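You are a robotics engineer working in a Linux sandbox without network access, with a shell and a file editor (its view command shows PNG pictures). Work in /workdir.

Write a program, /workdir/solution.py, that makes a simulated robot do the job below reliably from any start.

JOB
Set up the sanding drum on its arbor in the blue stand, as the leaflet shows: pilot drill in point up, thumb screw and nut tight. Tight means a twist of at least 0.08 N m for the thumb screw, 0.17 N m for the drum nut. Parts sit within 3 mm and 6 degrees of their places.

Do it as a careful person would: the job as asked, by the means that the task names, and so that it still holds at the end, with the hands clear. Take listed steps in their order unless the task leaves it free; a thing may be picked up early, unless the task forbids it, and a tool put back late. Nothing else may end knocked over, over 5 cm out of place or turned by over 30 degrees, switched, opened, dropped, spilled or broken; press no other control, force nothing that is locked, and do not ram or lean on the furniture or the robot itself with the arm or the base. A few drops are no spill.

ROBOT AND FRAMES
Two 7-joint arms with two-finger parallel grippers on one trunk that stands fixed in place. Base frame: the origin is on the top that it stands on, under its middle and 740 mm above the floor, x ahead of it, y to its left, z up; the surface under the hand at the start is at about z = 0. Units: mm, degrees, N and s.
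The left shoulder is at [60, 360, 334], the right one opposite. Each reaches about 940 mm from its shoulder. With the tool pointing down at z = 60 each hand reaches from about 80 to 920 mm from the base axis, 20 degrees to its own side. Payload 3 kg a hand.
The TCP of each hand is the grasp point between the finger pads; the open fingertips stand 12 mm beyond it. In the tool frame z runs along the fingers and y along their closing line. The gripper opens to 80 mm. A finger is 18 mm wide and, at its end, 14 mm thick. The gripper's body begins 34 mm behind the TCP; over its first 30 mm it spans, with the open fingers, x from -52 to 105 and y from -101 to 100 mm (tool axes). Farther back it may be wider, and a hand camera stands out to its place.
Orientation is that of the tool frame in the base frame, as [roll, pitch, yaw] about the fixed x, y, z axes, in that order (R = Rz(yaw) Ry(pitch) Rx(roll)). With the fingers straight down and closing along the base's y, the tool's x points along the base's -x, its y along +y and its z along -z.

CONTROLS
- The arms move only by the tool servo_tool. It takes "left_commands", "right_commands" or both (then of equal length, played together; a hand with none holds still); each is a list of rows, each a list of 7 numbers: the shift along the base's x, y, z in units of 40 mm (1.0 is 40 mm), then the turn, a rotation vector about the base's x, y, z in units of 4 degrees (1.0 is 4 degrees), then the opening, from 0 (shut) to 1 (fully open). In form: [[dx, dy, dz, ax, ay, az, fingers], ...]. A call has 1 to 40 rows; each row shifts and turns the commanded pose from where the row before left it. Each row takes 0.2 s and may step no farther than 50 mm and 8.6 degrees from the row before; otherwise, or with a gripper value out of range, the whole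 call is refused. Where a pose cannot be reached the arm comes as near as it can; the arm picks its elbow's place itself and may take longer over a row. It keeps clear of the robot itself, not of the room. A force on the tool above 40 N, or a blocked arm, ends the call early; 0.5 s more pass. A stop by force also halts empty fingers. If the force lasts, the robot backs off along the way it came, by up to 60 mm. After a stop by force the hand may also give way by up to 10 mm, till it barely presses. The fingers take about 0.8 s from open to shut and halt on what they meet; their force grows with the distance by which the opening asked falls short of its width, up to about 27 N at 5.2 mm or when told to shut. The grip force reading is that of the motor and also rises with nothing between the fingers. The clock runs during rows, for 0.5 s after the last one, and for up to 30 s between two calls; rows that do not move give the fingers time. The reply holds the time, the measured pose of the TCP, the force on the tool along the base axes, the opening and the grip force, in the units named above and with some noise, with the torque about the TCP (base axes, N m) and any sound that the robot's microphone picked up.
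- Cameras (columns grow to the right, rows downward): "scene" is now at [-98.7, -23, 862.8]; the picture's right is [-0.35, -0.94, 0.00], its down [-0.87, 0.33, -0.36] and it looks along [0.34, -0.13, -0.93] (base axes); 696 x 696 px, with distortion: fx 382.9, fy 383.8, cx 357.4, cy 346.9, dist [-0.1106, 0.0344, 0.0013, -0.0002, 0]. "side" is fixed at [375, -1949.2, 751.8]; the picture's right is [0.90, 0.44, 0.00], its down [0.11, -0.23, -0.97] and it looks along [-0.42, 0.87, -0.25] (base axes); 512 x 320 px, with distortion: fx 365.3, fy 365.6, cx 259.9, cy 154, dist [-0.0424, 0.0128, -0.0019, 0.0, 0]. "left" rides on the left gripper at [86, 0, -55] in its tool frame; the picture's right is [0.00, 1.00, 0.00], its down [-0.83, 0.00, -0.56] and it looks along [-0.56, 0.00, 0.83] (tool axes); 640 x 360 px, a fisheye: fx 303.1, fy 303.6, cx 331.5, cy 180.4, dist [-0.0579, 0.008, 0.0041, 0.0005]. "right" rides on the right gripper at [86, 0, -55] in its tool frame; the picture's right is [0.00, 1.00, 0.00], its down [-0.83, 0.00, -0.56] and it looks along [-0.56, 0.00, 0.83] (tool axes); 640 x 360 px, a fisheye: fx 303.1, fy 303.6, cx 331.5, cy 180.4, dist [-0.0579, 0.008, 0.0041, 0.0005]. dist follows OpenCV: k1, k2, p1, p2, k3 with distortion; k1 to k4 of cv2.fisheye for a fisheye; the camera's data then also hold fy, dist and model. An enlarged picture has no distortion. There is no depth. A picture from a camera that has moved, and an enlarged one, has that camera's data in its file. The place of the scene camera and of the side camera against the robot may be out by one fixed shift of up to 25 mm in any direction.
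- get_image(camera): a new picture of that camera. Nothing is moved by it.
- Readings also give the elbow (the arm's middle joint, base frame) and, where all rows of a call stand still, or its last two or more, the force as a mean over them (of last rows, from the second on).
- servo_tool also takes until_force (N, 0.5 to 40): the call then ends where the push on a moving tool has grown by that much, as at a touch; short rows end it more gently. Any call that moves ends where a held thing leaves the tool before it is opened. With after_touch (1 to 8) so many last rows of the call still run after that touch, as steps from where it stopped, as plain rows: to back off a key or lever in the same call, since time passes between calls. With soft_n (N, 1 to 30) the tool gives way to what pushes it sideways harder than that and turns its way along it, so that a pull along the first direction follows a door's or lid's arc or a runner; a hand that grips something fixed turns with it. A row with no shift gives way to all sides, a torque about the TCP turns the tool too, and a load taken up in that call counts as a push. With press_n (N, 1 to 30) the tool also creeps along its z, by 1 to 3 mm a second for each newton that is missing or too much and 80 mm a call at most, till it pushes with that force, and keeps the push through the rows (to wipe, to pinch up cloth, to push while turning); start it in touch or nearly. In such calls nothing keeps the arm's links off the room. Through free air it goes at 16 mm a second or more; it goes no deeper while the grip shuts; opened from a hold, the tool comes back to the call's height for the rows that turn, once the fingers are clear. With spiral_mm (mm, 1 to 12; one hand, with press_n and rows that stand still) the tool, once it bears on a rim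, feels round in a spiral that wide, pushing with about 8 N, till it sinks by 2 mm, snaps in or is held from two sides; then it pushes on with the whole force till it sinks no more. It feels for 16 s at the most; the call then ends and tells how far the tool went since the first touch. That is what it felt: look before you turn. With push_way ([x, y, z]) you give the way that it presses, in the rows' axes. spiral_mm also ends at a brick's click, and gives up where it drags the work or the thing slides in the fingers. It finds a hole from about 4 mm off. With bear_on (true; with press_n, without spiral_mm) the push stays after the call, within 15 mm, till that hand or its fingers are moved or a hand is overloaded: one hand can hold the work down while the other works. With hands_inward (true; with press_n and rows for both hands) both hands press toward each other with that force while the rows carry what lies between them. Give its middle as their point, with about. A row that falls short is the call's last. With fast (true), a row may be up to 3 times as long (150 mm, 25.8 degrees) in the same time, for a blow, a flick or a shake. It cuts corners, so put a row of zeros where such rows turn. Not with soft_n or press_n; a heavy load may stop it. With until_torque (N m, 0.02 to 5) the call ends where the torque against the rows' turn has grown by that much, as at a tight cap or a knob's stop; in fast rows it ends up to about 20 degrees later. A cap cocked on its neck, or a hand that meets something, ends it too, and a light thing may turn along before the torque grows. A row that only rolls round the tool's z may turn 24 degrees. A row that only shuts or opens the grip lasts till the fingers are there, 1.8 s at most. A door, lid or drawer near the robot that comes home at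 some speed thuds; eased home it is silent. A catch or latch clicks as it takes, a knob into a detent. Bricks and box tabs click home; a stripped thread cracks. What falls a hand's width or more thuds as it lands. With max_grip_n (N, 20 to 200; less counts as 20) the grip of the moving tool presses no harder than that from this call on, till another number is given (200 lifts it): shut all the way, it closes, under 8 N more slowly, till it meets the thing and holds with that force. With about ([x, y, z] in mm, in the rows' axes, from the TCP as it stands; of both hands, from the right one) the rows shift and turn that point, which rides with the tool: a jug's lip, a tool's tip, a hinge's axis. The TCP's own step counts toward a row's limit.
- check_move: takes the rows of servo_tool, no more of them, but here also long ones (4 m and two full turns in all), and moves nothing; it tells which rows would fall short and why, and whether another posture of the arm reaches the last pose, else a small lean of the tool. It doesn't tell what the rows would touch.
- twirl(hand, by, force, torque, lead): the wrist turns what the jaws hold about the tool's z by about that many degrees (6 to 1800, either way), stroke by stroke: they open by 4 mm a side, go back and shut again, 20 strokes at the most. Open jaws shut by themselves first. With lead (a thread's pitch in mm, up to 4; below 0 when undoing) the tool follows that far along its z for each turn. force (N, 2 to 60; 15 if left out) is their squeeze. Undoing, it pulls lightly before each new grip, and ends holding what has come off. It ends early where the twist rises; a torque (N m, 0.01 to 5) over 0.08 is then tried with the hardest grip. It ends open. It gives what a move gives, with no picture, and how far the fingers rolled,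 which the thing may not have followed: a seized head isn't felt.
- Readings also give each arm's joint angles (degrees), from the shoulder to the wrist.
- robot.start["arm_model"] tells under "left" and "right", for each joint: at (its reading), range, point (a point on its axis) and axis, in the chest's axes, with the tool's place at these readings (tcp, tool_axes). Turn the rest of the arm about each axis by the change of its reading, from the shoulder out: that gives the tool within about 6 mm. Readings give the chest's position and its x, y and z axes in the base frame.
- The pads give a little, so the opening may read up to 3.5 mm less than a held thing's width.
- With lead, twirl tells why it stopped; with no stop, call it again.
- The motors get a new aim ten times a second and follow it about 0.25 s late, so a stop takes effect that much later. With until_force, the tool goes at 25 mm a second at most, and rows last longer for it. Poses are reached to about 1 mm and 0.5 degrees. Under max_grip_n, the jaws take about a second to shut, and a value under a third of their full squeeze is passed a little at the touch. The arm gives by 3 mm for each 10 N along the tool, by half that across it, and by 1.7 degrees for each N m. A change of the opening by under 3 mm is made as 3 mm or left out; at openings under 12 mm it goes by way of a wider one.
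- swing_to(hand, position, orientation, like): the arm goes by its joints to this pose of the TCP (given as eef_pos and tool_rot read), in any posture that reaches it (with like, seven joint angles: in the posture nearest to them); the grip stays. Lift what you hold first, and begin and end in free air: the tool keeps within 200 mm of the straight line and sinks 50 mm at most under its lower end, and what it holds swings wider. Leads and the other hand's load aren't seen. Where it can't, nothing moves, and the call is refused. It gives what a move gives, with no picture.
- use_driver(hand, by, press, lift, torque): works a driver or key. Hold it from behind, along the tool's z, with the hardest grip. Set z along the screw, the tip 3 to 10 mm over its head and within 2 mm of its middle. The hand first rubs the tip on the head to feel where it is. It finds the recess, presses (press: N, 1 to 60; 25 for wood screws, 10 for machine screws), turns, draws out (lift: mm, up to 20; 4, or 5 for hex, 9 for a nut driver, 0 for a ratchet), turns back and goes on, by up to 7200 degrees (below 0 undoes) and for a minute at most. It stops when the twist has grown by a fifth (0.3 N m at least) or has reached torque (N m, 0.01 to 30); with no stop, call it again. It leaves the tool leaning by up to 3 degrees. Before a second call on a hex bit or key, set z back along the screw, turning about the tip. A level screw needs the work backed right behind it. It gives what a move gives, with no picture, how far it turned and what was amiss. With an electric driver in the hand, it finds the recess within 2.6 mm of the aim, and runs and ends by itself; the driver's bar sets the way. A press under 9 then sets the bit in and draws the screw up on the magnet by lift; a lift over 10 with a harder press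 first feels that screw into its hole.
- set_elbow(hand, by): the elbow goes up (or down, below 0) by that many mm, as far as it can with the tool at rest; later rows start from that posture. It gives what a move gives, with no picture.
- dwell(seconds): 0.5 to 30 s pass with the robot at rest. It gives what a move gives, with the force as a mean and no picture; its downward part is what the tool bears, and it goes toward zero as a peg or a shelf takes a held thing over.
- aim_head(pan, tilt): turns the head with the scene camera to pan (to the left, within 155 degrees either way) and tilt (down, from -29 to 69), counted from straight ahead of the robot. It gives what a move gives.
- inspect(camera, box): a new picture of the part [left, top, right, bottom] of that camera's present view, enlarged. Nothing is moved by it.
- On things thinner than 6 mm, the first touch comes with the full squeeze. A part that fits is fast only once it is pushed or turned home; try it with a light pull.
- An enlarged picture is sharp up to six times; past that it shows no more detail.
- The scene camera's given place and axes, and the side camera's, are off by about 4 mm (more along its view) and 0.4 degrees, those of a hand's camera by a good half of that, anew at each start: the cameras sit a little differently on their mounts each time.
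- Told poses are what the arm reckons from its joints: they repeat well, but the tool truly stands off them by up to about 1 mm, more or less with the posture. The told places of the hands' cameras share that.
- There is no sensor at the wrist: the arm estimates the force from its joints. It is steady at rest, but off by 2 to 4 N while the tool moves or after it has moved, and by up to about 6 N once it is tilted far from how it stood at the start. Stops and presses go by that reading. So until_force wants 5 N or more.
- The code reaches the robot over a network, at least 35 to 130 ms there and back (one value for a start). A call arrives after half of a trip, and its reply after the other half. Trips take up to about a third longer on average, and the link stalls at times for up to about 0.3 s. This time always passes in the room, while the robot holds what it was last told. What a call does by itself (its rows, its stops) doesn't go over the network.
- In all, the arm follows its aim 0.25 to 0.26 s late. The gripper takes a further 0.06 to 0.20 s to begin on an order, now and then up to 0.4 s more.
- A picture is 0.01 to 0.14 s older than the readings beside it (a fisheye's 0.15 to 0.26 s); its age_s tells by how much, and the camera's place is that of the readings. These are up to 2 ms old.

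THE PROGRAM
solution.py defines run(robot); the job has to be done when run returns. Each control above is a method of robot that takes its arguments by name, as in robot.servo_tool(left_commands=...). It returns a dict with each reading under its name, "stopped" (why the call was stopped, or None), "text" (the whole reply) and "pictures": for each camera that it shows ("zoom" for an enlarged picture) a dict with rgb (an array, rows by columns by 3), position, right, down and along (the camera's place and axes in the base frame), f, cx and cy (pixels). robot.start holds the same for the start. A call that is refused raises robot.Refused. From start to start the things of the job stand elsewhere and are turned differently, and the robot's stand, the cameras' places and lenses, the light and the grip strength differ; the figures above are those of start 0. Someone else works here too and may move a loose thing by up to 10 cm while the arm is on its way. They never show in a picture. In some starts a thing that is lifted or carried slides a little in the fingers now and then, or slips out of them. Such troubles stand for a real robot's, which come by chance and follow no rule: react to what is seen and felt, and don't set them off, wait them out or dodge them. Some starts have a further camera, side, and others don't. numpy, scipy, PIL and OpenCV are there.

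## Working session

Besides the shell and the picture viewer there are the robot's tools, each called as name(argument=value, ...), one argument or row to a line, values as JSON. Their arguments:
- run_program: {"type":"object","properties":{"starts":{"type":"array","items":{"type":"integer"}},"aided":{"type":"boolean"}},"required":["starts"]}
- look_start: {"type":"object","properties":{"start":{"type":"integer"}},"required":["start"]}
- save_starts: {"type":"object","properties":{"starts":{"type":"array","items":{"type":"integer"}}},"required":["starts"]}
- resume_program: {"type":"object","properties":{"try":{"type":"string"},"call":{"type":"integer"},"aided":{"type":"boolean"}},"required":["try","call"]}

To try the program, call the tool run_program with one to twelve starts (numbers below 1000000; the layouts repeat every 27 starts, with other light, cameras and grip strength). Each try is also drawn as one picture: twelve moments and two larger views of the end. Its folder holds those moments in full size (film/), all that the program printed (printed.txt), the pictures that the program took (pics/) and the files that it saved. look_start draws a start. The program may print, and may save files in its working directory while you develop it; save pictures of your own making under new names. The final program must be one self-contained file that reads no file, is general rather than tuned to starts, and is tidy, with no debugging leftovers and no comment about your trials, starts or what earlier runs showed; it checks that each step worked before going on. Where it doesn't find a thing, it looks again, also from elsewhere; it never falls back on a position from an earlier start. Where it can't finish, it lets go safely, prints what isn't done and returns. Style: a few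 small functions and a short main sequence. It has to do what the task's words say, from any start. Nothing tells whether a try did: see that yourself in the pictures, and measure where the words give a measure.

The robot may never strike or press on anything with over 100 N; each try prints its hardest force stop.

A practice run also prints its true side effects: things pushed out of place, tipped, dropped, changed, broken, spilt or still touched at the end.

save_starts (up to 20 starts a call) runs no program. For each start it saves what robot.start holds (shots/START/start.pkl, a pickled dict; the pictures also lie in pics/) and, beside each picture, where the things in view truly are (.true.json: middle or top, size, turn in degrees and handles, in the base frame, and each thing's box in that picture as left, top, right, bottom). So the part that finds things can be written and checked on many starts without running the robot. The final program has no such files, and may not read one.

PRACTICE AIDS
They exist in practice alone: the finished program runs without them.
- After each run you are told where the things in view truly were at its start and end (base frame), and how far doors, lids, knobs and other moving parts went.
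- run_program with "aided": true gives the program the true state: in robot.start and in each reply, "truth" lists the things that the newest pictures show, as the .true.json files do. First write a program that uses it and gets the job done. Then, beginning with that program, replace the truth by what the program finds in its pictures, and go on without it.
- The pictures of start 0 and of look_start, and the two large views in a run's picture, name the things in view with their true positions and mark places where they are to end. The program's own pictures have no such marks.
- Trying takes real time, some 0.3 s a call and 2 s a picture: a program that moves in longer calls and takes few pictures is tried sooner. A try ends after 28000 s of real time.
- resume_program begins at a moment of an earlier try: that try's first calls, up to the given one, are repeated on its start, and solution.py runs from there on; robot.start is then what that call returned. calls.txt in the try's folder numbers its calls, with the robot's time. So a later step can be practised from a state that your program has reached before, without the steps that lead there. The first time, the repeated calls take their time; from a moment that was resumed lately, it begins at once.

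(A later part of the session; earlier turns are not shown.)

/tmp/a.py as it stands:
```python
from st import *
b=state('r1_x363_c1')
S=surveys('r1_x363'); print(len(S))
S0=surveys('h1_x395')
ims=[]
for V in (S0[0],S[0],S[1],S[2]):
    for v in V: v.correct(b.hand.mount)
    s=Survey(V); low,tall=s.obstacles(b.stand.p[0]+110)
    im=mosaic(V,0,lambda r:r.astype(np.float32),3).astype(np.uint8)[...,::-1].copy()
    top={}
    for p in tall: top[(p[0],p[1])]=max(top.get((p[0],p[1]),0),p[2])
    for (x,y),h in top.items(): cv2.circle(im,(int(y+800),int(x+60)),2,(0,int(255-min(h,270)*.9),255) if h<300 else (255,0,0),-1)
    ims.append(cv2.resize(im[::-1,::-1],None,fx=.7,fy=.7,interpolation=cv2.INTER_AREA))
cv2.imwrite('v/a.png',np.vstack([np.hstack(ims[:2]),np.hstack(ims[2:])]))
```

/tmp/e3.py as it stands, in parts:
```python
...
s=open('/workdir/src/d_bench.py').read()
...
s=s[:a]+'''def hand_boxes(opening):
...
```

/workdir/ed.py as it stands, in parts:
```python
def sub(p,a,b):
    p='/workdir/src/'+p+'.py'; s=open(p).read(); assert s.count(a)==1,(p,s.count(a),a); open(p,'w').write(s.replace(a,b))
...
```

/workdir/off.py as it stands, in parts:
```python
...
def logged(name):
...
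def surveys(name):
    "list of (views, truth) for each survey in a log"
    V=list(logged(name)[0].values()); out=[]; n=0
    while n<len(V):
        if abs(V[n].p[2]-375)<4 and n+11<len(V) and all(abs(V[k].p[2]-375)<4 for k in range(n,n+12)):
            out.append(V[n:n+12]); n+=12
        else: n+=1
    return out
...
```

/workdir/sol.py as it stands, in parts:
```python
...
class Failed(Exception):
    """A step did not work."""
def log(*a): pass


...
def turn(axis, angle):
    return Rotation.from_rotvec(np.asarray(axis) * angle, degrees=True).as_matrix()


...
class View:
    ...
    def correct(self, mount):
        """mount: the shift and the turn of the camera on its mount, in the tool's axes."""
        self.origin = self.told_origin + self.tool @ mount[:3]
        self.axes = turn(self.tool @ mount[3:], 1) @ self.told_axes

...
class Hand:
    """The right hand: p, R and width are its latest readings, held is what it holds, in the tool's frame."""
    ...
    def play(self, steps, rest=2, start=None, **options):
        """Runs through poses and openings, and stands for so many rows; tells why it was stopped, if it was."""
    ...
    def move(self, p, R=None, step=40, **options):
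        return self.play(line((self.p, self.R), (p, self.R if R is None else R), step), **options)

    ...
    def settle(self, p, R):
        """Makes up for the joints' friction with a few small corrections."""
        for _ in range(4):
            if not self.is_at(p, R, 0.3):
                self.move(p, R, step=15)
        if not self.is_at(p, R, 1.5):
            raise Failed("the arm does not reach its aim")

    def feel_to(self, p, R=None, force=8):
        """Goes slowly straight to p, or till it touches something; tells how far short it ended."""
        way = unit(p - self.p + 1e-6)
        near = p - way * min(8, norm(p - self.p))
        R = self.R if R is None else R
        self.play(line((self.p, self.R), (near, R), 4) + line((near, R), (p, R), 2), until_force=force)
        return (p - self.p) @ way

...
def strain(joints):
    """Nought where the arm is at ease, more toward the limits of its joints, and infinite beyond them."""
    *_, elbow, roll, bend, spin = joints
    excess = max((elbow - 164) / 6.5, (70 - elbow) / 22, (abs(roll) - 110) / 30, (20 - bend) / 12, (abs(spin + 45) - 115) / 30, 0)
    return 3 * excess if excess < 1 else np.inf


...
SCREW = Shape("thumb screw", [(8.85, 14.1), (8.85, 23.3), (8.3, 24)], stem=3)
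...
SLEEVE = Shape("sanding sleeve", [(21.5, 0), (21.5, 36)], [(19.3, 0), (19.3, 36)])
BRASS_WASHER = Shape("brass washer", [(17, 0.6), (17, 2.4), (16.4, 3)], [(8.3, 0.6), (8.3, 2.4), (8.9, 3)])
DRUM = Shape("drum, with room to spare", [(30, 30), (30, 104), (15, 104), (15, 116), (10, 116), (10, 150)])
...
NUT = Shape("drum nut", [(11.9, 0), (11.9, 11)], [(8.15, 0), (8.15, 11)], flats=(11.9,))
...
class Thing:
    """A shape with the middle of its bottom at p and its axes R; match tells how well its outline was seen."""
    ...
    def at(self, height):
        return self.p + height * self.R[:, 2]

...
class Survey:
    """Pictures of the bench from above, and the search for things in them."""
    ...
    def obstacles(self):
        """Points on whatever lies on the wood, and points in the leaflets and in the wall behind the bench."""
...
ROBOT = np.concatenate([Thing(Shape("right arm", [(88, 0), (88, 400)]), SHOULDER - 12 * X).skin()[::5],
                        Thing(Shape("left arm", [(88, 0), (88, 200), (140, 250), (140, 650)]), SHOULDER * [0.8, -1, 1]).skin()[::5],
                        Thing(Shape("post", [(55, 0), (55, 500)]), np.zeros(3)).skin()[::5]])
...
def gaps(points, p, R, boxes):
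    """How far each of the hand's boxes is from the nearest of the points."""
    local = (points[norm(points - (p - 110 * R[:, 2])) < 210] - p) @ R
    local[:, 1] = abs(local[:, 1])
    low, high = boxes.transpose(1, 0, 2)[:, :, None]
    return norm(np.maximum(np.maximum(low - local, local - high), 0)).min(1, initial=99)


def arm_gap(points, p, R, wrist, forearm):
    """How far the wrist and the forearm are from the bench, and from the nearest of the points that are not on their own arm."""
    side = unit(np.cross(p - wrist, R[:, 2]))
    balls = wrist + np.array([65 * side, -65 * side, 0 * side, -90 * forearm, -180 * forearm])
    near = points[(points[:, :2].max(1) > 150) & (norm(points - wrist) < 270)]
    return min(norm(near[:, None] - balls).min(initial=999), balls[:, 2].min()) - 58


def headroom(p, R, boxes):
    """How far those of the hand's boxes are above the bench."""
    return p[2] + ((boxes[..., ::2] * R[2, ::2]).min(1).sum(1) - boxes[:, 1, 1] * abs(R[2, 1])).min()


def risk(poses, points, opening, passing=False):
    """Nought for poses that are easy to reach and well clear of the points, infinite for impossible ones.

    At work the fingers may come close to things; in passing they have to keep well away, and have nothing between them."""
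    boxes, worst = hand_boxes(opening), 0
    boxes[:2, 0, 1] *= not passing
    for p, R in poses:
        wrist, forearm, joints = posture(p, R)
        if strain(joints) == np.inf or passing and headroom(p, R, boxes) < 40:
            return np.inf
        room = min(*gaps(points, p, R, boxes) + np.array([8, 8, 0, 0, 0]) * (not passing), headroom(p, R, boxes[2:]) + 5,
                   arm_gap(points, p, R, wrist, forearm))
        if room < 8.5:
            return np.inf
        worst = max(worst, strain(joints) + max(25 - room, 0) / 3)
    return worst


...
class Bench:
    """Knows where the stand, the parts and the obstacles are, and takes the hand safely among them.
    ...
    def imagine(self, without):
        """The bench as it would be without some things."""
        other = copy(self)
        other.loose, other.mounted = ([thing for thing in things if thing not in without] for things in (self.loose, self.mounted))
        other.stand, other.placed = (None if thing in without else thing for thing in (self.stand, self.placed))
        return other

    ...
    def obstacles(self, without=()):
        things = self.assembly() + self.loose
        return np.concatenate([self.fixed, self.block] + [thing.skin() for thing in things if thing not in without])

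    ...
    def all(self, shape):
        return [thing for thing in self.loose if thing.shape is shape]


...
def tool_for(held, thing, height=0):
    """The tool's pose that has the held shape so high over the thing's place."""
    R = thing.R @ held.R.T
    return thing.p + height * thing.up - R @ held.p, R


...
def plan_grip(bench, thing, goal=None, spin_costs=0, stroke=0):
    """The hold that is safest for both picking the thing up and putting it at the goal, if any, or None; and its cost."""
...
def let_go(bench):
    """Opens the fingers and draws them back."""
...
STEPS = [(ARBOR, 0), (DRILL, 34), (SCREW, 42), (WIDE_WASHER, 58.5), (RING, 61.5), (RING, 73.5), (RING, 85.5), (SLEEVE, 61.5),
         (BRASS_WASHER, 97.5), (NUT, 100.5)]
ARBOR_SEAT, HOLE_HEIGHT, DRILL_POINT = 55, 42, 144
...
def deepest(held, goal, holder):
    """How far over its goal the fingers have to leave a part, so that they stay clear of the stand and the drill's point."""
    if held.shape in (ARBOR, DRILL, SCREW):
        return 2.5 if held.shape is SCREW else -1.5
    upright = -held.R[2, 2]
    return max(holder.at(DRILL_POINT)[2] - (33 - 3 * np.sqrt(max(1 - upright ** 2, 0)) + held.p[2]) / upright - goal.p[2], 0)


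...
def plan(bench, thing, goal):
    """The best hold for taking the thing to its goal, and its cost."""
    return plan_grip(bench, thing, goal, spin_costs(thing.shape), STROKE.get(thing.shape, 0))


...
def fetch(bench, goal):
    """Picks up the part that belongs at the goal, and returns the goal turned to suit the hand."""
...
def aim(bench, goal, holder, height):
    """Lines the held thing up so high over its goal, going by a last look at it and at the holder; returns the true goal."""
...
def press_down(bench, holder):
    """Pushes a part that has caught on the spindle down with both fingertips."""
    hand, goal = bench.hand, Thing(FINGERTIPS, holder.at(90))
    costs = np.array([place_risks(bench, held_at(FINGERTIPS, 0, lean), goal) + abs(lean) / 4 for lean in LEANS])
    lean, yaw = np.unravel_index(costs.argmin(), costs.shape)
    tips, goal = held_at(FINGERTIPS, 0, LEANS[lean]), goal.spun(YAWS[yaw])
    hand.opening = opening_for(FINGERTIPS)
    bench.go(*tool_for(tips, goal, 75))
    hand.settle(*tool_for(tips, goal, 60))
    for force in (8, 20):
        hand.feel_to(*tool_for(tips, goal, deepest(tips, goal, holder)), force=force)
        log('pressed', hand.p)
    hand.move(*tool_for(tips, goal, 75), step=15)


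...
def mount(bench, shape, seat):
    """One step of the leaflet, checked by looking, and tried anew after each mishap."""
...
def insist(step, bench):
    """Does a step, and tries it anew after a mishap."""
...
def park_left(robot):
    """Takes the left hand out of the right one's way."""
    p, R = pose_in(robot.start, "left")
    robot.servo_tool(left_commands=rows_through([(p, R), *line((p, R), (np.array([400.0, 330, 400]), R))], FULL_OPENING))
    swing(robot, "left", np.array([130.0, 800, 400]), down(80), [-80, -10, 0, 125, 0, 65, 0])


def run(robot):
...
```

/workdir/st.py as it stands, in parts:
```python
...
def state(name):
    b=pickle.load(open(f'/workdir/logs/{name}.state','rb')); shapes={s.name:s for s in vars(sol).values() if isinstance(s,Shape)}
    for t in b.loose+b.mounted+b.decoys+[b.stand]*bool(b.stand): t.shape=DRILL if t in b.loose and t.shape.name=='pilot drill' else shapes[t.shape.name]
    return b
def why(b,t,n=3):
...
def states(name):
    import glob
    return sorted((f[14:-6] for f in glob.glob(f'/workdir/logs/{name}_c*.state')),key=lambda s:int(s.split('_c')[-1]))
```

View /workdir/v/a.png

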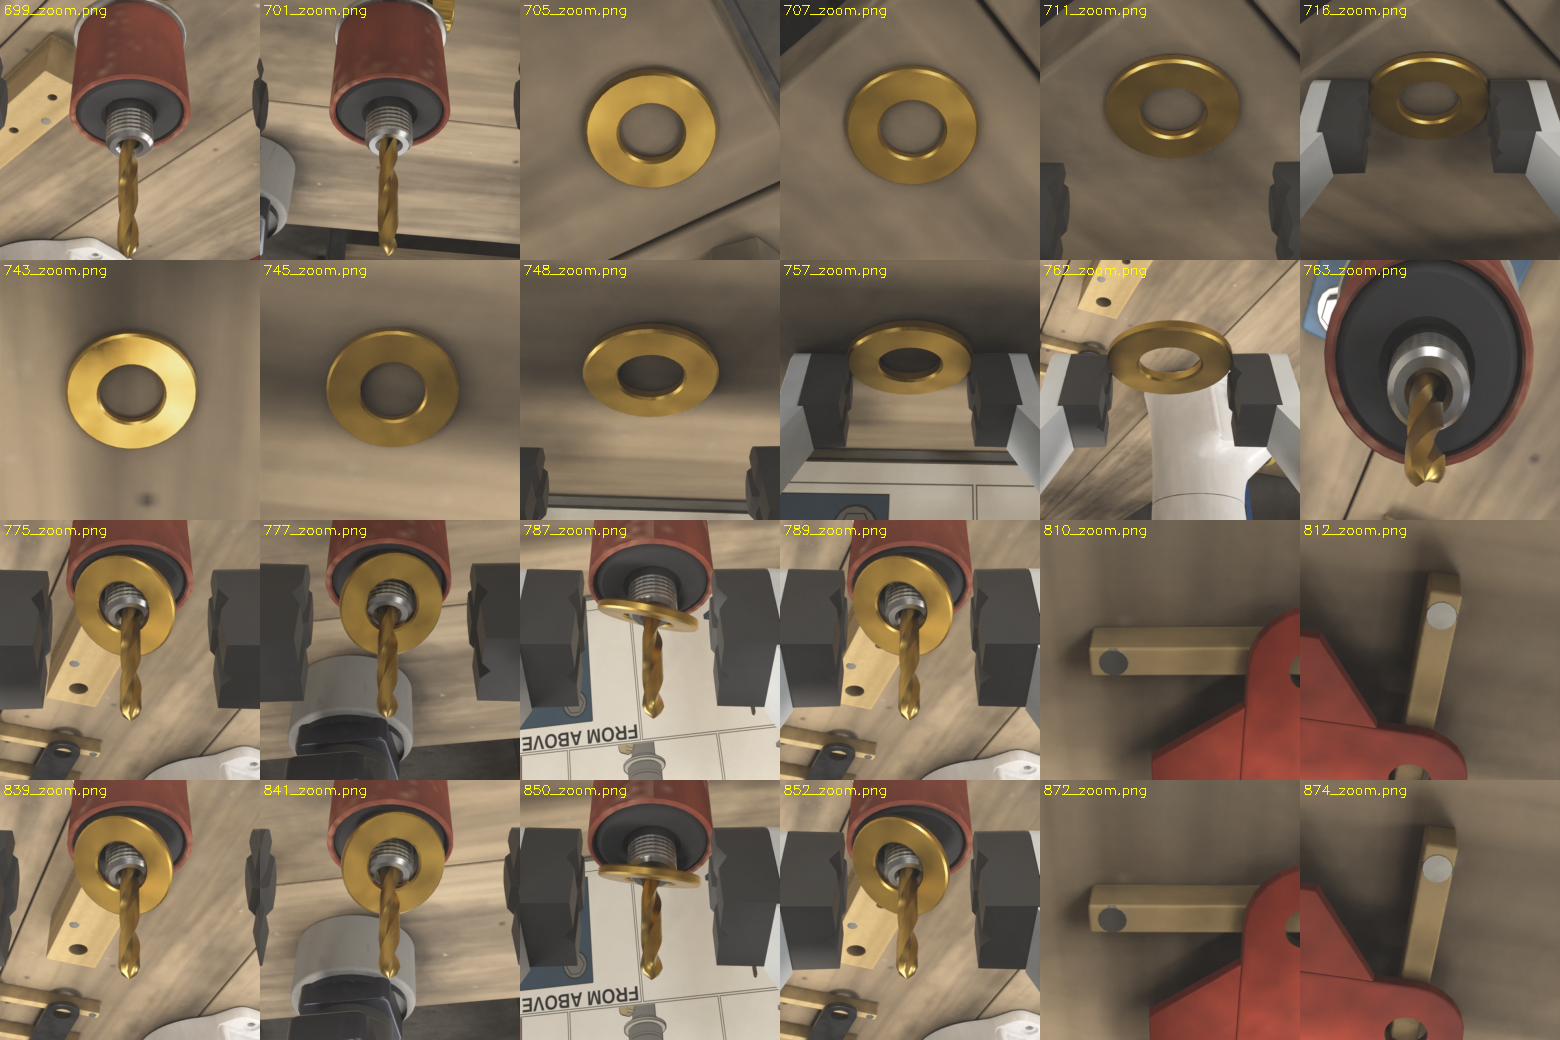

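```bash
cd /workdir && cat a.py; echo ----; cat st.py; echo ----; cat harness.py; echo ----; cat mk.sh dev.sh res.sh ed.py
```

```text
from st import *
name='h1_x480'
b=state(states(name)[1]); V=surveys(name)[0]
for v in V: v.correct(b.hand.mount)
old=b.fixed; s=Survey(V); b.low,tall=s.obstacles(); b.fixed=np.concatenate([ROBOT,tall]); b.tried=[]
print(tall[(tall[:,1]>-100)&(tall[:,1]<-70)&(tall[:,0]<470)])
print(old[(old[:,1]>-100)&(old[:,1]<-70)&(old[:,0]<470)&(old[:,0]>400)])
_,T=logged(name)
nut=[t for k,n,ts in T if k=='examined' for t in ts if t.shape is NUT][0]
w=[t for k,n,ts in T if k=='examined' for t in ts if t.shape is BRASS_WASHER][0]
for t in (nut,w):
    b.loose=[t]; print(plan_grip(b,t)[1]); why(b,t,4)
----
"offline: load a bench checkpoint"
from off import *
import sol,sys
sys.modules['sol']=sol
def state(name):
    b=pickle.load(open(f'/workdir/logs/{name}.state','rb')); shapes={s.name:s for s in vars(sol).values() if isinstance(s,Shape)}
    for t in b.loose+b.mounted+b.decoys+[b.stand]*bool(b.stand): t.shape=DRILL if t in b.loose and t.shape.name=='pilot drill' else shapes[t.shape.name]
    return b
def why(b,t,n=3):
    P=b.obstacles([t]); rows=[]; sh=t.shape; o=opening_for(sh); B=hand_boxes(o)
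    for lean in LEANS:
        for yaw in range(0,360,5):
            h=held_at(sh,yaw,lean); p,R=tool_for(h,t); g=gaps(P,p,R,B)+[8,8,0,0,0]; w,f,j=posture(p,R); r=np.r_[g,headroom(p,R,B[2:])+5,arm_gap(P,p,R,w,f)]
            rows.append((min(r.min()-8.5,(170.5-j[3])*3,j[5]-5,(145-abs(j[6]+45)),10*(headroom(p,R,B[:1])+.2)),lean,yaw,r.round(),np.round(j),round(headroom(p,R,B[:1]),1),h))
    rows.sort(key=lambda r:-r[0]); print(sh.name,t.p,round(t.tilt,1),'n>0',sum(r[0]>0 for r in rows))
    for r in rows[:n]: print('   ',round(r[0],1),*r[1:-1],round(pick_risk(b,t,r[-1],P),1))

def states(name):
    import glob
    return sorted((f[14:-6] for f in glob.glob(f'/workdir/logs/{name}_c*.state')),key=lambda s:int(s.split('_c')[-1]))
----
"dev only: runs sol.py with logging to /workdir/logs/<id>.txt and views to .pkl"
import sys,time,pickle,os,traceback,glob,importlib.util
import numpy as np,cv2
np.set_printoptions(precision=2,suppress=True,linewidth=250)
def layout(robot):
    for f in glob.glob('/workdir/shots/*/start.pkl'):
        d=pickle.load(open(f,'rb'))
        if np.abs(np.array(d['right_eef_pos'])-robot.start['right_eef_pos']).max()<3 and np.abs(np.array(d['left_eef_pos'])-robot.start['left_eef_pos']).max()<3:
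            return int(f.split('/')[-2])
    return 'x%d'%robot.start['right_eef_pos'][0]
def load(path):
    spec=importlib.util.spec_from_file_location('sol',path); sol=importlib.util.module_from_spec(spec); sys.modules['sol']=sol; spec.loader.exec_module(sol); return sol
def drive(robot,sol,tag,main=None):
    os.makedirs('/workdir/logs',exist_ok=True)
    base=f'/workdir/logs/{tag}_{layout(robot)}'
    while os.path.exists(base+'.txt'): base+='b'
    out=open(base+'.txt','w',buffering=1); pk=open(base+'.pkl','wb'); S=dict(t=0,n=0,truth=[],calls=0,reply=None); t0=time.time()
    class R:
        def __getattr__(s,k):
            f=getattr(robot,k)
            if k in('start','Refused'): return f
            def g(**kw):
                S['calls']+=1; r=f(**kw)
                if r.get('truth'): S['truth']=r['truth']
                for l in str(r.get('text')).split('\n'):
                    if any(w in l.lower() for w in ('sound','microph','heard','thud','crack','click')): out.write(f"{S['t']:.0f}s c{S['calls']} v{S['n']-1} SOUND {l[:100]}\n")
                return r
            return g
    def fmt(x):
        if isinstance(x,sol.Thing):
            c=x.at(x.shape.height/2); s=f"<{x.shape.name.split()[-1]} {x.p.round(1)} t{x.tilt:.1f} m{x.match:.2f}"
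            T=[t for t in S['truth'] if t['name']==x.shape.name or x.shape.name in('spindle','side hole') and t['name']=='sanding arbor']
            if x.shape.name=='pilot drill': c=x.at(55)
            if x.tilt>45: s+=f' y{sol.bearing(x.R[:,2]):.0f}'
            if x.shape.name=='side hole': c=x.p+[0,0,13]
            if T:
                t=min(T,key=lambda t:np.linalg.norm(c-t['centre'])); s+=f" err{(c-t['centre']).round(1)} T(t{t['tilt']} y{t['yaw']:.0f})"
            return s+'>'
        if isinstance(x,sol.Hand):
            T=[t for t in S['truth'] if x.held and t['name']==x.held.shape.name]
            if not T: return '-'
            t=min(T,key=lambda t:np.linalg.norm(x.p-t['centre'])); return f"TRUE{((t['centre']-x.p)@x.R).round(1)}"
        if isinstance(x,(float,np.floating)): return f'{x:.2f}'
        if isinstance(x,(list,tuple)): return '['+' '.join(fmt(y) for y in x)+']'
        return str(x)
    def log(*a):
        if a[0]=='reply': S['t']=a[1]['t']; S['reply']=a[1]; return
        if a[0]=='view':
            v=a[1]; v.n=S['n']; S['n']+=1
            pickle.dump(('view',dict(v.__dict__,rgb=cv2.imencode('.jpg',v.rgb[...,::-1],[1,97])[1],truth=S['truth'],p=S['reply']['right_eef_pos'])),pk); pk.flush(); return
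        if a[0] in('stopped','short','slid'): a=a+('F',np.array(S['reply']['right_wrist_force']),'M',np.array(S['reply']['right_ft_torque']))
        if a[0]=='short' and len(a)>6: a=a+(S['reply']['right_joint angles'],)
        out.write(f"{S['t']:.0f}s c{S['calls']} v{S['n']-1} "+' '.join(fmt(x) for x in a)+'\n')
        th=[(x.shape.name,x.p,x.R) for x in a if isinstance(x,sol.Thing)]
        if th: pickle.dump(('things',a[0],S['n']-1,th),pk); pk.flush()
    checkpoint(sol,S,base); sol.log=log; sol.print=lambda *a:(log('PRINT',*a),print(*a))
    try: (main or sol.run)(R())
    except BaseException: out.write(traceback.format_exc()); print(traceback.format_exc()[-300:])
    if S['truth']: log('FINAL',[f"{t['name'].split()[-1]}{t['centre']}" for t in S['truth'] if t['name'].split()[-1] in 'arbor drill screw washer ring sleeve nut'.split()])
    log('END real',round(time.time()-t0),'cpu',round(time.process_time())); print(base)
def checkpoint(sol,S,base):
    "wrap the steps so that the bench is pickled before each"
    def wrap(name):
        f=getattr(sol,name)
        def g(bench,*a,**k):
            r,bench.hand.robot,l,bench.lanes=bench.hand.robot,None,bench.lanes,None
            fs,bench.first_survey=bench.first_survey,None
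            pickle.dump(bench,open(f"{base}_c{S['calls']}.state",'wb')); bench.hand.robot,bench.lanes,bench.first_survey=r,l,fs
            if hasattr(first_survey,'base'): open(base+'.first','w').write(first_survey.base)
            sol.log('STEP',name,*[getattr(x,'name',x) for x in a if not callable(x)]); return f(bench,*a,**k)
        setattr(sol,name,g)
    sol.save=lambda bench:None
    for n in ('mount','clear_the_stand','save'): wrap(n)
def restore(robot,sol,path):
    class U(pickle.Unpickler):
        pass
    bench=pickle.load(open(path,'rb')); bench.hand.robot=robot
    shapes={s.name:s for s in vars(sol).values() if isinstance(s,sol.Shape)}
    for t in bench.loose+bench.mounted+bench.decoys+[bench.stand]: t.shape=sol.DRILL if t in bench.loose and t.shape.name=='pilot drill' else shapes[t.shape.name]
    bench.lanes=sol.cycle([(320,-675),(390,-585),(360,-625)]); bench.hand.origin=None; bench.__dict__.setdefault('hole_seen',False)
    bench.__dict__.setdefault('homes',{}); bench.first_survey=first_survey(sol,path,bench.hand.mount)
    bench.hand.note(robot.dwell(seconds=0.5)); return bench
def first_survey(sol,path,mount):
    base=path.rsplit('_c',1)[0]; V=[]
    if os.path.exists(base+'.first'): base=open(base+'.first').read()
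    with open(base+'.pkl','rb') as f:
        while len(V)<12:
            r=pickle.load(f)
            if r[0]=='view':
                d=r[1]; v=sol.View.__new__(sol.View); v.__dict__.update(d); v.rgb=np.ascontiguousarray(cv2.imdecode(d['rgb'],1)[...,::-1]); v.fields={}; v.correct(mount); V.append(v)
    first_survey.base=base
    return sol.Survey(V)
----
# usage: sh mk.sh TAG  -> dev solution.py running a frozen copy of the sources
cd /workdir; python3 -c "
import glob
open('sol.py','w').write('\n\n'.join(open(f).read().rstrip('\n')+'\n' for f in sorted(glob.glob('src/[a-z]_*.py'))))"
mkdir -p frozen; cp sol.py frozen/$1.py; python3 -m pyflakes sol.py 2>/dev/null
cat > solution.py <<EOF
import sys; sys.path.insert(0,'/workdir')
import harness
def run(robot):
    harness.drive(robot,harness.load('/workdir/frozen/$1.py'),'$1')
EOF
# usage: sh dev.sh TAG FILE : run FILE's statements in sol's namespace (robot, L, save())
sh /workdir/mk.sh $1; cp $2 /workdir/frozen/$1_dev.py
cat > /workdir/solution.py <<EOT
import sys; sys.path.insert(0,'/workdir')
import harness, numpy as np
def run(robot):
    sol=harness.load('/workdir/frozen/$1.py')
    def main(r):
        g=vars(sol); g.update(robot=r, L=harness.layout(robot), harness=harness, sol=sol)
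        exec(open('/workdir/frozen/$1_dev.py').read(),g)
    harness.drive(robot,sol,'$1',main)
EOT
# usage: sh res.sh TAG STATE 'python statements using sol, bench'
sh /workdir/mk.sh $1
cat > /workdir/solution.py <<EOF
import sys; sys.path.insert(0,'/workdir')
import harness, numpy as np
def run(robot):
    sol=harness.load('/workdir/frozen/$1.py')
    def main(r):
        bench=harness.restore(r,sol,'/workdir/logs/$2.state'); hand=bench.hand
        g=vars(sol); g.update(bench=bench,hand=hand,robot=r)
        exec('''$3''',g)
    harness.drive(robot,sol,'$1',main)
EOF
def sub(p,a,b):
    p='/workdir/src/'+p+'.py'; s=open(p).read(); assert s.count(a)==1,(p,s.count(a),a); open(p,'w').write(s.replace(a,b))
def fn(p,name,new,indent=''):
    "replace a whole function"
    import re
    p='/workdir/src/'+p+'.py'; s=open(p).read()
    m=re.search(r'^'+indent+r'def '+name+r'\(.*?(?=^'+indent+r'(?:def |class |@|# ---)|^\S|\Z)' if indent else r'^def '+name+r'\(.*?\n(?=^\S|\Z)',s,re.S|re.M); assert m,name
    tail='\n'*(len(m.group(0))-len(m.group(0).rstrip('\n')))
    open(p,'w').write(s[:m.start()]+(new.strip('\n')+tail if new else '')+s[m.end():])
```

```bash
cd /workdir && cat > /tmp/e.py <<'EOF'
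from ed import *
sub('d_bench','''        room = min(*gaps(points, p, R, boxes) + np.array([8, 8, 0, 0, 0]) * (not passing), headroom(p, R, boxes[2:]) + 5,
                   arm_gap(points, p, R, wrist, forearm))
        if room < 8.5:
            return np.inf
        worst = max(worst, strain(joints) + max(25 - room, 0) / 3)
''','''        room = np.r_[gaps(points, p, R, boxes) + np.array([8, 8, 0, 0, 0]) * (not passing), headroom(p, R, boxes[2:]) + 5,
                     arm_gap(points, p, R, wrist, forearm)]
        if (room < [8.5, 8.5, 4, 4, 4, 8.5, 8.5]).any():
            return np.inf
        worst = max(worst, strain(joints) + np.interp(room.min(), (4, 8.5, 25), (25, 5.5, 0)))
''')
EOF
PYTHONPATH=$PYTHONPATH:/workdir python3 /tmp/e.py; cat > a.py <<'EOF'
from st import *
name='h1_x480'
b=state(states(name)[1]); V=surveys(name)[0]
for v in V: v.correct(b.hand.mount)
old=b.fixed; s=Survey(V); b.low,tall=s.obstacles(); b.fixed=np.concatenate([ROBOT,tall]); b.tried=[]
_,T=logged(name)
nut=[t for k,n,ts in T if k=='examined' for t in ts if t.shape is NUT][0]
w=[t for k,n,ts in T if k=='examined' for t in ts if t.shape is BRASS_WASHER][0]
for dx in (0,2,4,6):
  b.fixed=np.concatenate([ROBOT,tall-dx*X])
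  for t in (nut,w):
    b.loose=[t]; h,c=plan_grip(b,t); 
    later=b.imagine(()); later.mounted=[Thing(DRUM, b.stand.at(ARBOR_SEAT))]
    print(dx,t.shape.name,c, plan(later,t,Thing(t.shape,b.stand.at(160)))[1])
why(b,nut,4)
EOF
python3 a.py
```

```text
0 drum nut 18.884314164206906 inf
0 brass washer 16.290150367897667 inf
2 drum nut 18.884314164206906 inf
2 brass washer 16.290150367897667 inf
4 drum nut 18.998572519984922 inf
4 brass washer 16.290150367897667 inf
6 drum nut 25.594618309905286 inf
6 brass washer 16.290150367897667 inf
drum nut [384.96 -79.23   0.  ] 0.7 n>0 0
    -1.5 -10 350 [25. 27.  7.  9. 24. 44. 71.] [ 42.  24.   0. 149. -17.  32.  86.] 2.7 13.7
    -5.3 -10 345 [23. 26.  3. 14. 24. 44. 72.] [ 43.  24.   0. 149. -17.  33.  91.] 2.7 inf
    -5.8 -10 355 [27. 28. 12.  3. 24. 44. 70.] [ 42.  24.   0. 150. -17.  32.  81.] 2.6 inf
    -5.8 20 175 [27. 26.  4.  3. 12. 44. 67.] [ 44.  24.   0. 150. -36.  32. -82.] 2.6 inf
```

```bash
cd /workdir && nproc && cat > /tmp/e.py <<'EOF'
from ed import *
sub('f_steps','''    """Pushes a part that has caught on the spindle down with both fingertips."""''','''    """Pushes a part that has caught on the spindle down with both fingertips, and rubs it round so that it slips on."""''')
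sub('f_steps','''    for force in (8, 20):
        hand.feel_to(*tool_for(tips, goal, deepest(tips, goal, holder)), force=force)
        log('pressed', hand.p)
''','''    p, R = tool_for(tips, goal, deepest(tips, goal, holder))
    if (short := hand.feel_to(p, R)) > 3:
        log('pressed', hand.p, short)
        radii = np.interp(range(40), (0, 24, 36, 39), (1, 4.5, 4.5, 0))
        hand.play([(p + (short - 2) * Z + radius * turn(Z, 30 * k)[0], R) for k, radius in enumerate(radii)], rest=0)
        log('rubbed', hand.p)
        hand.feel_to(p, R, force=20)
    log('pressed', hand.p)
''')
EOF
PYTHONPATH=$PYTHONPATH:/workdir python3 /tmp/e.py
cat > x_hang.py <<'EOF'
if L in ('x480',):
    run(robot)
else:
    park_left(robot)
    bench = Bench(Hand(robot)); hand=bench.hand
    hand.move(np.array([400, hand.p[1], 380]))
    insist(clear_the_stand, bench)
    rng=np.random.default_rng(hash(str(L))%1000)
    real_put_in=put_in; first=set()
    def put_in(bench, place, holder, clear):
        key=len(bench.mounted)
        if key<3 or key in first: return real_put_in(bench, place, holder, clear)
        goal=fetch(bench,place); first.add(key)
        aimed=aim(bench,goal,holder,clear); bench.placed=goal; shape=place.shape
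        mouth=(shape.height if shape is SLEEVE else holder.at(110)[2]-goal.p[2])+2
        off=rng.uniform(2.5,4.3)*turn(Z,rng.uniform(0,360))[0]
        hand.feel_to(*tool_for(hand.held,aimed,mouth)); p,R=tool_for(hand.held,aimed,mouth); hand.settle(p+off,R)
        log('DROP',shape.name,off)
        let_go(bench)
        raise Failed('test drop')
    def back_off(bench,real=back_off):
        if hand.held or hand.p[2]<190: real(bench)
    for shape, seat in STEPS:
        if shape is SCREW:
            s=bench.all(SCREW)[0]; bench.loose.remove(s); bench.mounted.append(s); continue
        mount(bench, shape, seat)
EOF
sh dev.sh k1 x_hang.py
```

```text
2
```

run_program(
  starts=[0,11,14,48,58],
  aided=true,
)

```text
start 0: the program ran to its end; ended at 2299 s after 1053 calls; force stops 0; side effects: none; picture: runs/057_start0/film.png
truly, at the start (base frame, mm): sanding arbor middle [303.0, -89.0, 55.0], turned -177.0 degrees; pilot drill middle [305.0, 60.0, 59.0], turned 90.0 degrees; wide washer middle [394.0, 79.0, 2.0], turned 88.0 degrees; rubber ring middle [296.0, -218.0, 6.0], turned 103.0 degrees; rubber ring middle [267.0, -367.0, 6.0], turned -67.0 degrees; rubber ring middle [440.0, -320.0, 6.0], turned -71.0 degrees; sanding sleeve middle [197.0, -221.0, 18.0], turned -137.0 degrees; brass washer middle [159.0, 123.0, 2.0], turned -140.0 degrees; thumb screw middle [305.0, 10.0, 34.0], turned 90.0 degrees; drum nut middle [411.0, -397.0, 6.0], turned 86.0 degrees; leaflet middle [595.0, -138.0, 133.0], turned -94.0 degrees; spur plate middle [442.0, 290.0, 14.0], turned -90.0 degrees
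truly, at the end (base frame, mm): sanding arbor middle [355.0, -135.0, 110.0], turned -90.0 degrees; pilot drill middle [355.0, -135.0, 144.0], turned 170.0 degrees; wide washer middle [355.0, -134.0, 116.0], turned -115.0 degrees; rubber ring middle [355.0, -135.0, 135.0], turned 171.0 degrees; rubber ring middle [354.0, -135.0, 123.0], turned -46.0 degrees; rubber ring middle [355.0, -134.0, 147.0], turned -46.0 degrees; sanding sleeve middle [355.0, -127.0, 160.0], turned -103.0 degrees; brass washer middle [159.0, 123.0, 2.0], turned -140.0 degrees; thumb screw middle [305.0, 10.0, 34.0], turned 90.0 degrees; drum nut middle [411.0, -397.0, 6.0], turned 86.0 degrees; inner plate middle [355.0, 290.0, 14.0], turned -90.0 degrees; spur plate middle [442.0, 290.0, 14.0], turned -90.0 degrees; inner plate middle [280.0, 290.0, 14.0], turned -90.0 degrees; pin link middle [265.0, 760.0, 29.0], turned -90.0 degrees; lock collar middle [465.0, 417.0, 6.0], turned 90.0 degrees; chain roller middle [250.0, 429.0, 13.0], turned 90.0 degrees
Trying again: the rubber ring has moved
Trying again: stopped in row 7 (right hand): the held thing left the tool; the commanded pose is now the measured one
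Trying again: stopped in row 4 (right hand): the held thing left the tool; the commanded pose is now the measured one
Trying again: test drop
Trying again: test drop
Trying again: the rubber ring does not go into its place
Trying again: no rubber ring was found
Trying again: test drop
Trying again: no sanding sleeve was found
Trying again: no sanding sleeve was found
Trying again: no sanding sleeve was found
Trying again: the sanding sleeve is not where it was seen
Trying again: no sanding sleeve was found
Trying again: no sanding sleeve was found
Trying again: no sanding sleeve was found
Trying again: no sanding sleeve was found
Trying again: no sanding sleeve was found
Trying again: no sanding sleeve was found
Trying again: no sanding sleeve was found
Trying again: no sanding sleeve was found
Trying again: no sanding sleeve was found
lable(x)]); return f(bench,*a,**k)
                                                                                      ~^^^^^^^^^^^^^^
  File "/workdir/frozen/k1.py", line 1621, in mount
    raise Failed(f"the {shape.name} could not be mounted")
sol.Failed: the sanding sleeve could not be mounted

/workdir/logs/k1_0

start 11: the program ran to its end; ended at 4348 s after 1524 calls; force stops 6, the hardest at 40 N; side effects: none; picture: runs/057_start11/film.png
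truly, at the start (base frame, mm): sanding arbor middle [169.0, -107.0, 55.0], turned 148.0 degrees; pilot drill middle [255.0, -190.0, 59.0], turned 90.0 degrees; wide washer middle [334.0, -173.0, 2.0], turned 113.0 degrees; rubber ring middle [344.0, -551.0, 6.0], turned 159.0 degrees; rubber ring middle [397.0, -460.0, 6.0], turned -18.0 degrees; rubber ring middle [227.0, -535.0, 6.0], turned -143.0 degrees; sanding sleeve middle [174.0, -627.0, 18.0], turned 73.0 degrees; brass washer middle [408.0, -466.0, 14.0], turned 40.0 degrees; thumb screw middle [255.0, -240.0, 34.0], turned 90.0 degrees; drum nut middle [305.0, -489.0, 6.0], turned -69.0 degrees; leaflet middle [582.0, -421.0, 133.0], turned -88.0 degrees; spur plate middle [392.0, 40.0, 14.0], turned -90.0 degrees; inner plate middle [305.0, 40.0, 14.0], turned -90.0 degrees; lock collar middle [415.0, 167.0, 6.0], turned 90.0 degrees; leaflet middle [589.0, 275.0, 133.0], turned -90.0 degrees; lock collar middle [415.0, 225.0, 6.0], turned 90.0 degrees
truly, at the end (base frame, mm): sanding arbor middle [305.0, -385.0, 110.0], turned -85.0 degrees; pilot drill middle [326.0, -69.0, 3.0], turned 80.0 degrees; wide washer middle [313.0, -229.0, 2.0], turned 113.0 degrees; rubber ring middle [344.0, -551.0, 6.0], turned 159.0 degrees; rubber ring middle [397.0, -460.0, 6.0], turned -18.0 degrees; rubber ring middle [227.0, -535.0, 6.0], turned -143.0 degrees; sanding sleeve middle [174.0, -627.0, 18.0], turned 73.0 degrees; brass washer middle [408.0, -466.0, 14.0], turned 40.0 degrees; thumb screw middle [255.0, -240.0, 34.0], turned 90.0 degrees; drum nut middle [305.0, -489.0, 6.0], turned -69.0 degrees; spur plate middle [392.0, 40.0, 14.0], turned -90.0 degrees; inner plate middle [305.0, 40.0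, 14.0], turned -90.0 degrees; inner plate middle [230.0, 40.0, 14.0], turned -90.0 degrees; lock collar middle [415.0, 167.0, 6.0], turned 90.0 degrees; chain roller middle [200.0, 179.0, 13.0], turned 90.0 degrees; lock collar middle [415.0, 225.0, 6.0], turned 90.0 degrees
Trying again: stopped in row 4 (right hand): the held thing left the tool; the commanded pose is now the measured one
Trying again: stopped in row 5 (right hand): the held thing left the tool; the commanded pose is now the measured one
Trying again: the pilot drill is not between the fingers
Trying again: the pilot drill is not between the fingers
Trying again: something is in the fingers' way at the pilot drill
Trying again: the pilot drill is not between the fingers
Trying again: there is no room to take the pilot drill to its place
Trying again: the pilot drill is not between the fingers
Trying again: stopped in row 5 (right hand): the held thing left the tool; the commanded pose is now the measured one
Trying again: there is no room to take the pilot drill to its place
Trying again: something is in the fingers' way at the pilot drill
Trying again: there is no room to take the pilot drill to its place
Trying again: the arm finds no way to its aim
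Trying again: the arm finds no way to its aim
callable(x)]); return f(bench,*a,**k)
                                                                                      ~^^^^^^^^^^^^^^
  File "/workdir/frozen/k1.py", line 1621, in mount
    raise Failed(f"the {shape.name} could not be mounted")
sol.Failed: the pilot drill could not be mounted

/workdir/logs/k1_11

start 14: the program ran to its end; ended at 1926 s after 879 calls; force stops 0; side effects: none; picture: runs/057_start14/film.png
truly, at the start (base frame, mm): sanding arbor middle [154.0, 114.0, 55.0], turned -36.0 degrees; pilot drill middle [255.0, 110.0, 59.0], turned 90.0 degrees; wide washer middle [466.0, 123.0, 2.0], turned 87.0 degrees; rubber ring middle [172.0, -294.0, 6.0], turned -23.0 degrees; rubber ring middle [250.0, -232.0, 6.0], turned 26.0 degrees; rubber ring middle [308.0, -303.0, 6.0], turned -135.0 degrees; sanding sleeve middle [153.0, -72.0, 18.0], turned 130.0 degrees; brass washer middle [340.0, -147.0, 6.0], turned 81.0 degrees; thumb screw middle [255.0, 60.0, 34.0], turned 90.0 degrees; drum nut middle [178.0, -220.0, 6.0], turned 134.0 degrees; leaflet middle [549.0, -148.0, 133.0], turned -80.0 degrees; spur plate middle [392.0, 340.0, 14.0], turned -90.0 degrees; inner plate middle [305.0, 340.0, 14.0], turned -90.0 degrees; lock collar middle [415.0, 467.0, 6.0], turned 90.0 degrees
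truly, at the end (base frame, mm): sanding arbor middle [305.0, -85.0, 110.0], turned -90.0 degrees; pilot drill middle [305.0, -85.0, 144.0], turned 109.0 degrees; wide washer middle [305.0, -85.0, 116.0], turned 99.0 degrees; rubber ring middle [305.0, -85.0, 135.0], turned 12.0 degrees; rubber ring middle [305.0, -85.0, 123.0], turned 39.0 degrees; rubber ring middle [305.0, -84.0, 147.0], turned -132.0 degrees; sanding sleeve middle [305.0, -77.0, 160.0], turned 134.0 degrees; brass washer middle [340.0, -147.0, 6.0], turned 81.0 degrees; thumb screw middle [255.0, 60.0, 34.0], turned 90.0 degrees; drum nut middle [178.0, -220.0, 6.0], turned 134.0 degrees; spur plate middle [392.0, 340.0, 14.0], turned -90.0 degrees; inner plate middle [305.0, 340.0, 14.0], turned -90.0 degrees; pin link middle [215.0, 810.0, 29.0], turned -90.0 degrees; inner plate middle [230.0, 340.0, 14.0], turned -90.0 degrees; bush link middle [305.0, 810.0, 17.0], turned -90.0 degrees; chain roller middle [200.0, 607.0, 13.0], turned 90.0 degrees
Trying again: test drop
Trying again: test drop
Trying again: test drop
Trying again: no rubber ring was found
Trying again: test drop
Trying again: no sanding sleeve was found
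Trying again: no sanding sleeve was found
Trying again: no sanding sleeve was found
Trying again: no sanding sleeve was found
Trying again: no sanding sleeve was found
Trying again: no sanding sleeve was found
Trying again: no sanding sleeve was found
Trying again: no sanding sleeve was found
Trying again: no sanding sleeve was found
Trying again: no sanding sleeve was found
Trying again: no sanding sleeve was found
Trying again: no sanding sleeve was found
Trying again: no sanding sleeve was found
lable(x)]); return f(bench,*a,**k)
                                                                                      ~^^^^^^^^^^^^^^
  File "/workdir/frozen/k1.py", line 1621, in mount
    raise Failed(f"the {shape.name} could not be mounted")
sol.Failed: the sanding sleeve could not be mounted

/workdir/logs/k1_14

start 48: the program ran to its end; ended at 2436 s after 1058 calls; force stops 1, the hardest at 40 N; side effects: none; picture: runs/057_start48/film.png
truly, at the start (base frame, mm): sanding arbor middle [158.0, -64.0, 55.0], turned 82.0 degrees; pilot drill middle [255.0, 110.0, 59.0], turned 90.0 degrees; wide washer middle [341.0, 197.0, 2.0], turned 102.0 degrees; rubber ring middle [403.0, -254.0, 6.0], turned -126.0 degrees; rubber ring middle [328.0, -227.0, 6.0], turned -75.0 degrees; rubber ring middle [207.0, -193.0, 6.0], turned -91.0 degrees; sanding sleeve middle [395.0, -125.0, 18.0], turned -63.0 degrees; brass washer middle [322.0, -48.0, 14.0], turned 10.0 degrees; thumb screw middle [255.0, 60.0, 34.0], turned 90.0 degrees; drum nut middle [314.0, 8.0, 6.0], turned -39.0 degrees; leaflet middle [583.0, -79.0, 133.0], turned -89.0 degrees; spur plate middle [392.0, 340.0, 14.0], turned -90.0 degrees; leaflet middle [589.0, 575.0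, 133.0], turned -90.0 degrees
truly, at the end (base frame, mm): sanding arbor middle [305.0, -85.0, 110.0], turned -90.0 degrees; pilot drill middle [305.0, -85.0, 144.0], turned 111.0 degrees; wide washer middle [304.0, -85.0, 116.0], turned 109.0 degrees; rubber ring middle [305.0, -85.0, 135.0], turned -114.0 degrees; rubber ring middle [305.0, -84.0, 147.0], turned -61.0 degrees; rubber ring middle [305.0, -85.0, 123.0], turned -17.0 degrees; sanding sleeve middle [303.0, -77.0, 160.0], turned -55.0 degrees; brass washer middle [318.0, -50.0, 25.0], turned 70.0 degrees; thumb screw middle [255.0, 60.0, 34.0], turned 90.0 degrees; drum nut middle [456.0, -404.0, 6.0], turned -60.0 degrees; pin link middle [215.0, 810.0, 29.0], turned -90.0 degrees; spur plate middle [392.0, 340.0, 14.0], turned -90.0 degrees; inner plate middle [305.0, 340.0, 14.0], turned -90.0 degrees; inner plate middle [230.0, 340.0, 14.0], turned -90.0 degrees; bush link middle [305.0, 810.0, 17.0], turned -90.0 degrees; leaflet middle [583.0, -79.0, 133.0], turned -89.0 degrees
Trying again: stopped in row 6 (right hand): the held thing left the tool; the commanded pose is now the measured one
Trying again: stopped in row 8 (right hand): the force on the tool passed its limit at 40 N (the readings are from after the stop); the commanded pose is now the measured one
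Trying again: stopped in row 3 (right hand): the held thing left the tool; the commanded pose is now the measured one
Trying again: stopped (right hand): the held thing left the tool; the commanded pose is now the measured one
Trying again: test drop
Trying again: test drop
Trying again: test drop
Trying again: no rubber ring was found
Trying again: test drop
Trying again: no sanding sleeve was found
Trying again: no sanding sleeve was found
Trying again: no sanding sleeve was found
Trying again: no sanding sleeve was found
Trying again: no sanding sleeve was found
Trying again: no sanding sleeve was found
Trying again: the sanding sleeve is not where it was seen
Trying again: no sanding sleeve was found
Trying again: no sanding sleeve was found
Trying again: the sanding sleeve is not where it was seen
Trying again: no sanding sleeve was found
Trying again: no sanding sleeve was found
Trying again: no sanding sleeve was found
lable(x)]); return f(bench,*a,**k)
                                                                                      ~^^^^^^^^^^^^^^
  File "/workdir/frozen/k1.py", line 1621, in mount
    raise Failed(f"the {shape.name} could not be mounted")
sol.Failed: the sanding sleeve could not be mounted

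/workdir/logs/k1_x545

start 58: the program ran to its end; ended at 2452 s after 1062 calls; force stops 3, the hardest at 40 N; side effects: none; picture: runs/057_start58/film.png
truly, at the start (base frame, mm): sanding arbor middle [158.0, 140.0, 55.0], turned 63.0 degrees; pilot drill middle [255.0, 110.0, 59.0], turned 90.0 degrees; wide washer middle [324.0, 99.0, 2.0], turned 89.0 degrees; rubber ring middle [370.0, -307.0, 6.0], turned 147.0 degrees; rubber ring middle [115.0, -177.0, 6.0], turned 72.0 degrees; rubber ring middle [226.0, -194.0, 6.0], turned -153.0 degrees; sanding sleeve middle [376.0, -212.0, 18.0], turned -102.0 degrees; brass washer middle [301.0, -41.0, 13.0], turned -76.0 degrees; thumb screw middle [255.0, 60.0, 34.0], turned 90.0 degrees; drum nut middle [385.0, -79.0, 6.0], turned 100.0 degrees; leaflet middle [531.0, -102.0, 133.0], turned -89.0 degrees; spur plate middle [392.0, 340.0, 14.0], turned -90.0 degrees; inner plate middle [305.0, 340.0, 14.0], turned -90.0 degrees; lock collar middle [415.0, 467.0, 6.0], turned 90.0 degrees; inner plate middle [230.0, 340.0, 14.0], turned -90.0 degrees
truly, at the end (base frame, mm): sanding arbor middle [305.0, -85.0, 110.0], turned -90.0 degrees; pilot drill middle [305.0, -85.0, 144.0], turned -113.0 degrees; wide washer middle [305.0, -85.0, 116.0], turned 81.0 degrees; rubber ring middle [305.0, -85.0, 135.0], turned 141.0 degrees; rubber ring middle [305.0, -86.0, 147.0], turned 88.0 degrees; rubber ring middle [305.0, -86.0, 123.0], turned -133.0 degrees; sanding sleeve middle [305.0, -93.0, 161.0], turned -96.0 degrees; brass washer middle [456.0, -417.0, 2.0], turned 23.0 degrees; thumb screw middle [255.0, 60.0, 34.0], turned 90.0 degrees; drum nut middle [528.0, -417.0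, 6.0], turned -173.0 degrees; spur plate middle [392.0, 340.0, 14.0], turned -90.0 degrees; inner plate middle [305.0, 340.0, 14.0], turned -90.0 degrees; pin link middle [215.0, 810.0, 29.0], turned -90.0 degrees; inner plate middle [230.0, 340.0, 14.0], turned -90.0 degrees; bush link middle [305.0, 810.0, 17.0], turned -90.0 degrees; chain roller middle [200.0, 607.0, 13.0], turned 90.0 degrees
Trying again: stopped in row 8 (right hand): the force on the tool passed its limit at 40 N (the readings are from after the stop); the commanded pose is now the measured one
Trying again: stopped in row 8 (right hand): the force on the tool passed its limit at 40 N (the readings are from after the stop); the commanded pose is now the measured one
Trying again: stopped in row 8 (right hand): the force on the tool passed its limit at 40 N (the readings are from after the stop); the commanded pose is now the measured one
Trying again: test drop
Trying again: test drop
Trying again: test drop
Trying again: no rubber ring was found
Trying again: test drop
Trying again: no sanding sleeve was found
Trying again: no sanding sleeve was found
Trying again: no sanding sleeve was found
Trying again: no sanding sleeve was found
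Trying again: no sanding sleeve was found
Trying again: no sanding sleeve was found
Trying again: no sanding sleeve was found
Trying again: no sanding sleeve was found
Trying again: no sanding sleeve was found
Trying again: no sanding sleeve was found
Trying again: no sanding sleeve was found
Trying again: no sanding sleeve was found
Trying again: no sanding sleeve was found
lable(x)]); return f(bench,*a,**k)
                                                                                      ~^^^^^^^^^^^^^^
  File "/workdir/frozen/k1.py", line 1621, in mount
    raise Failed(f"the {shape.name} could not be mounted")
sol.Failed: the sanding sleeve could not be mounted

/workdir/logs/k1_x550
```

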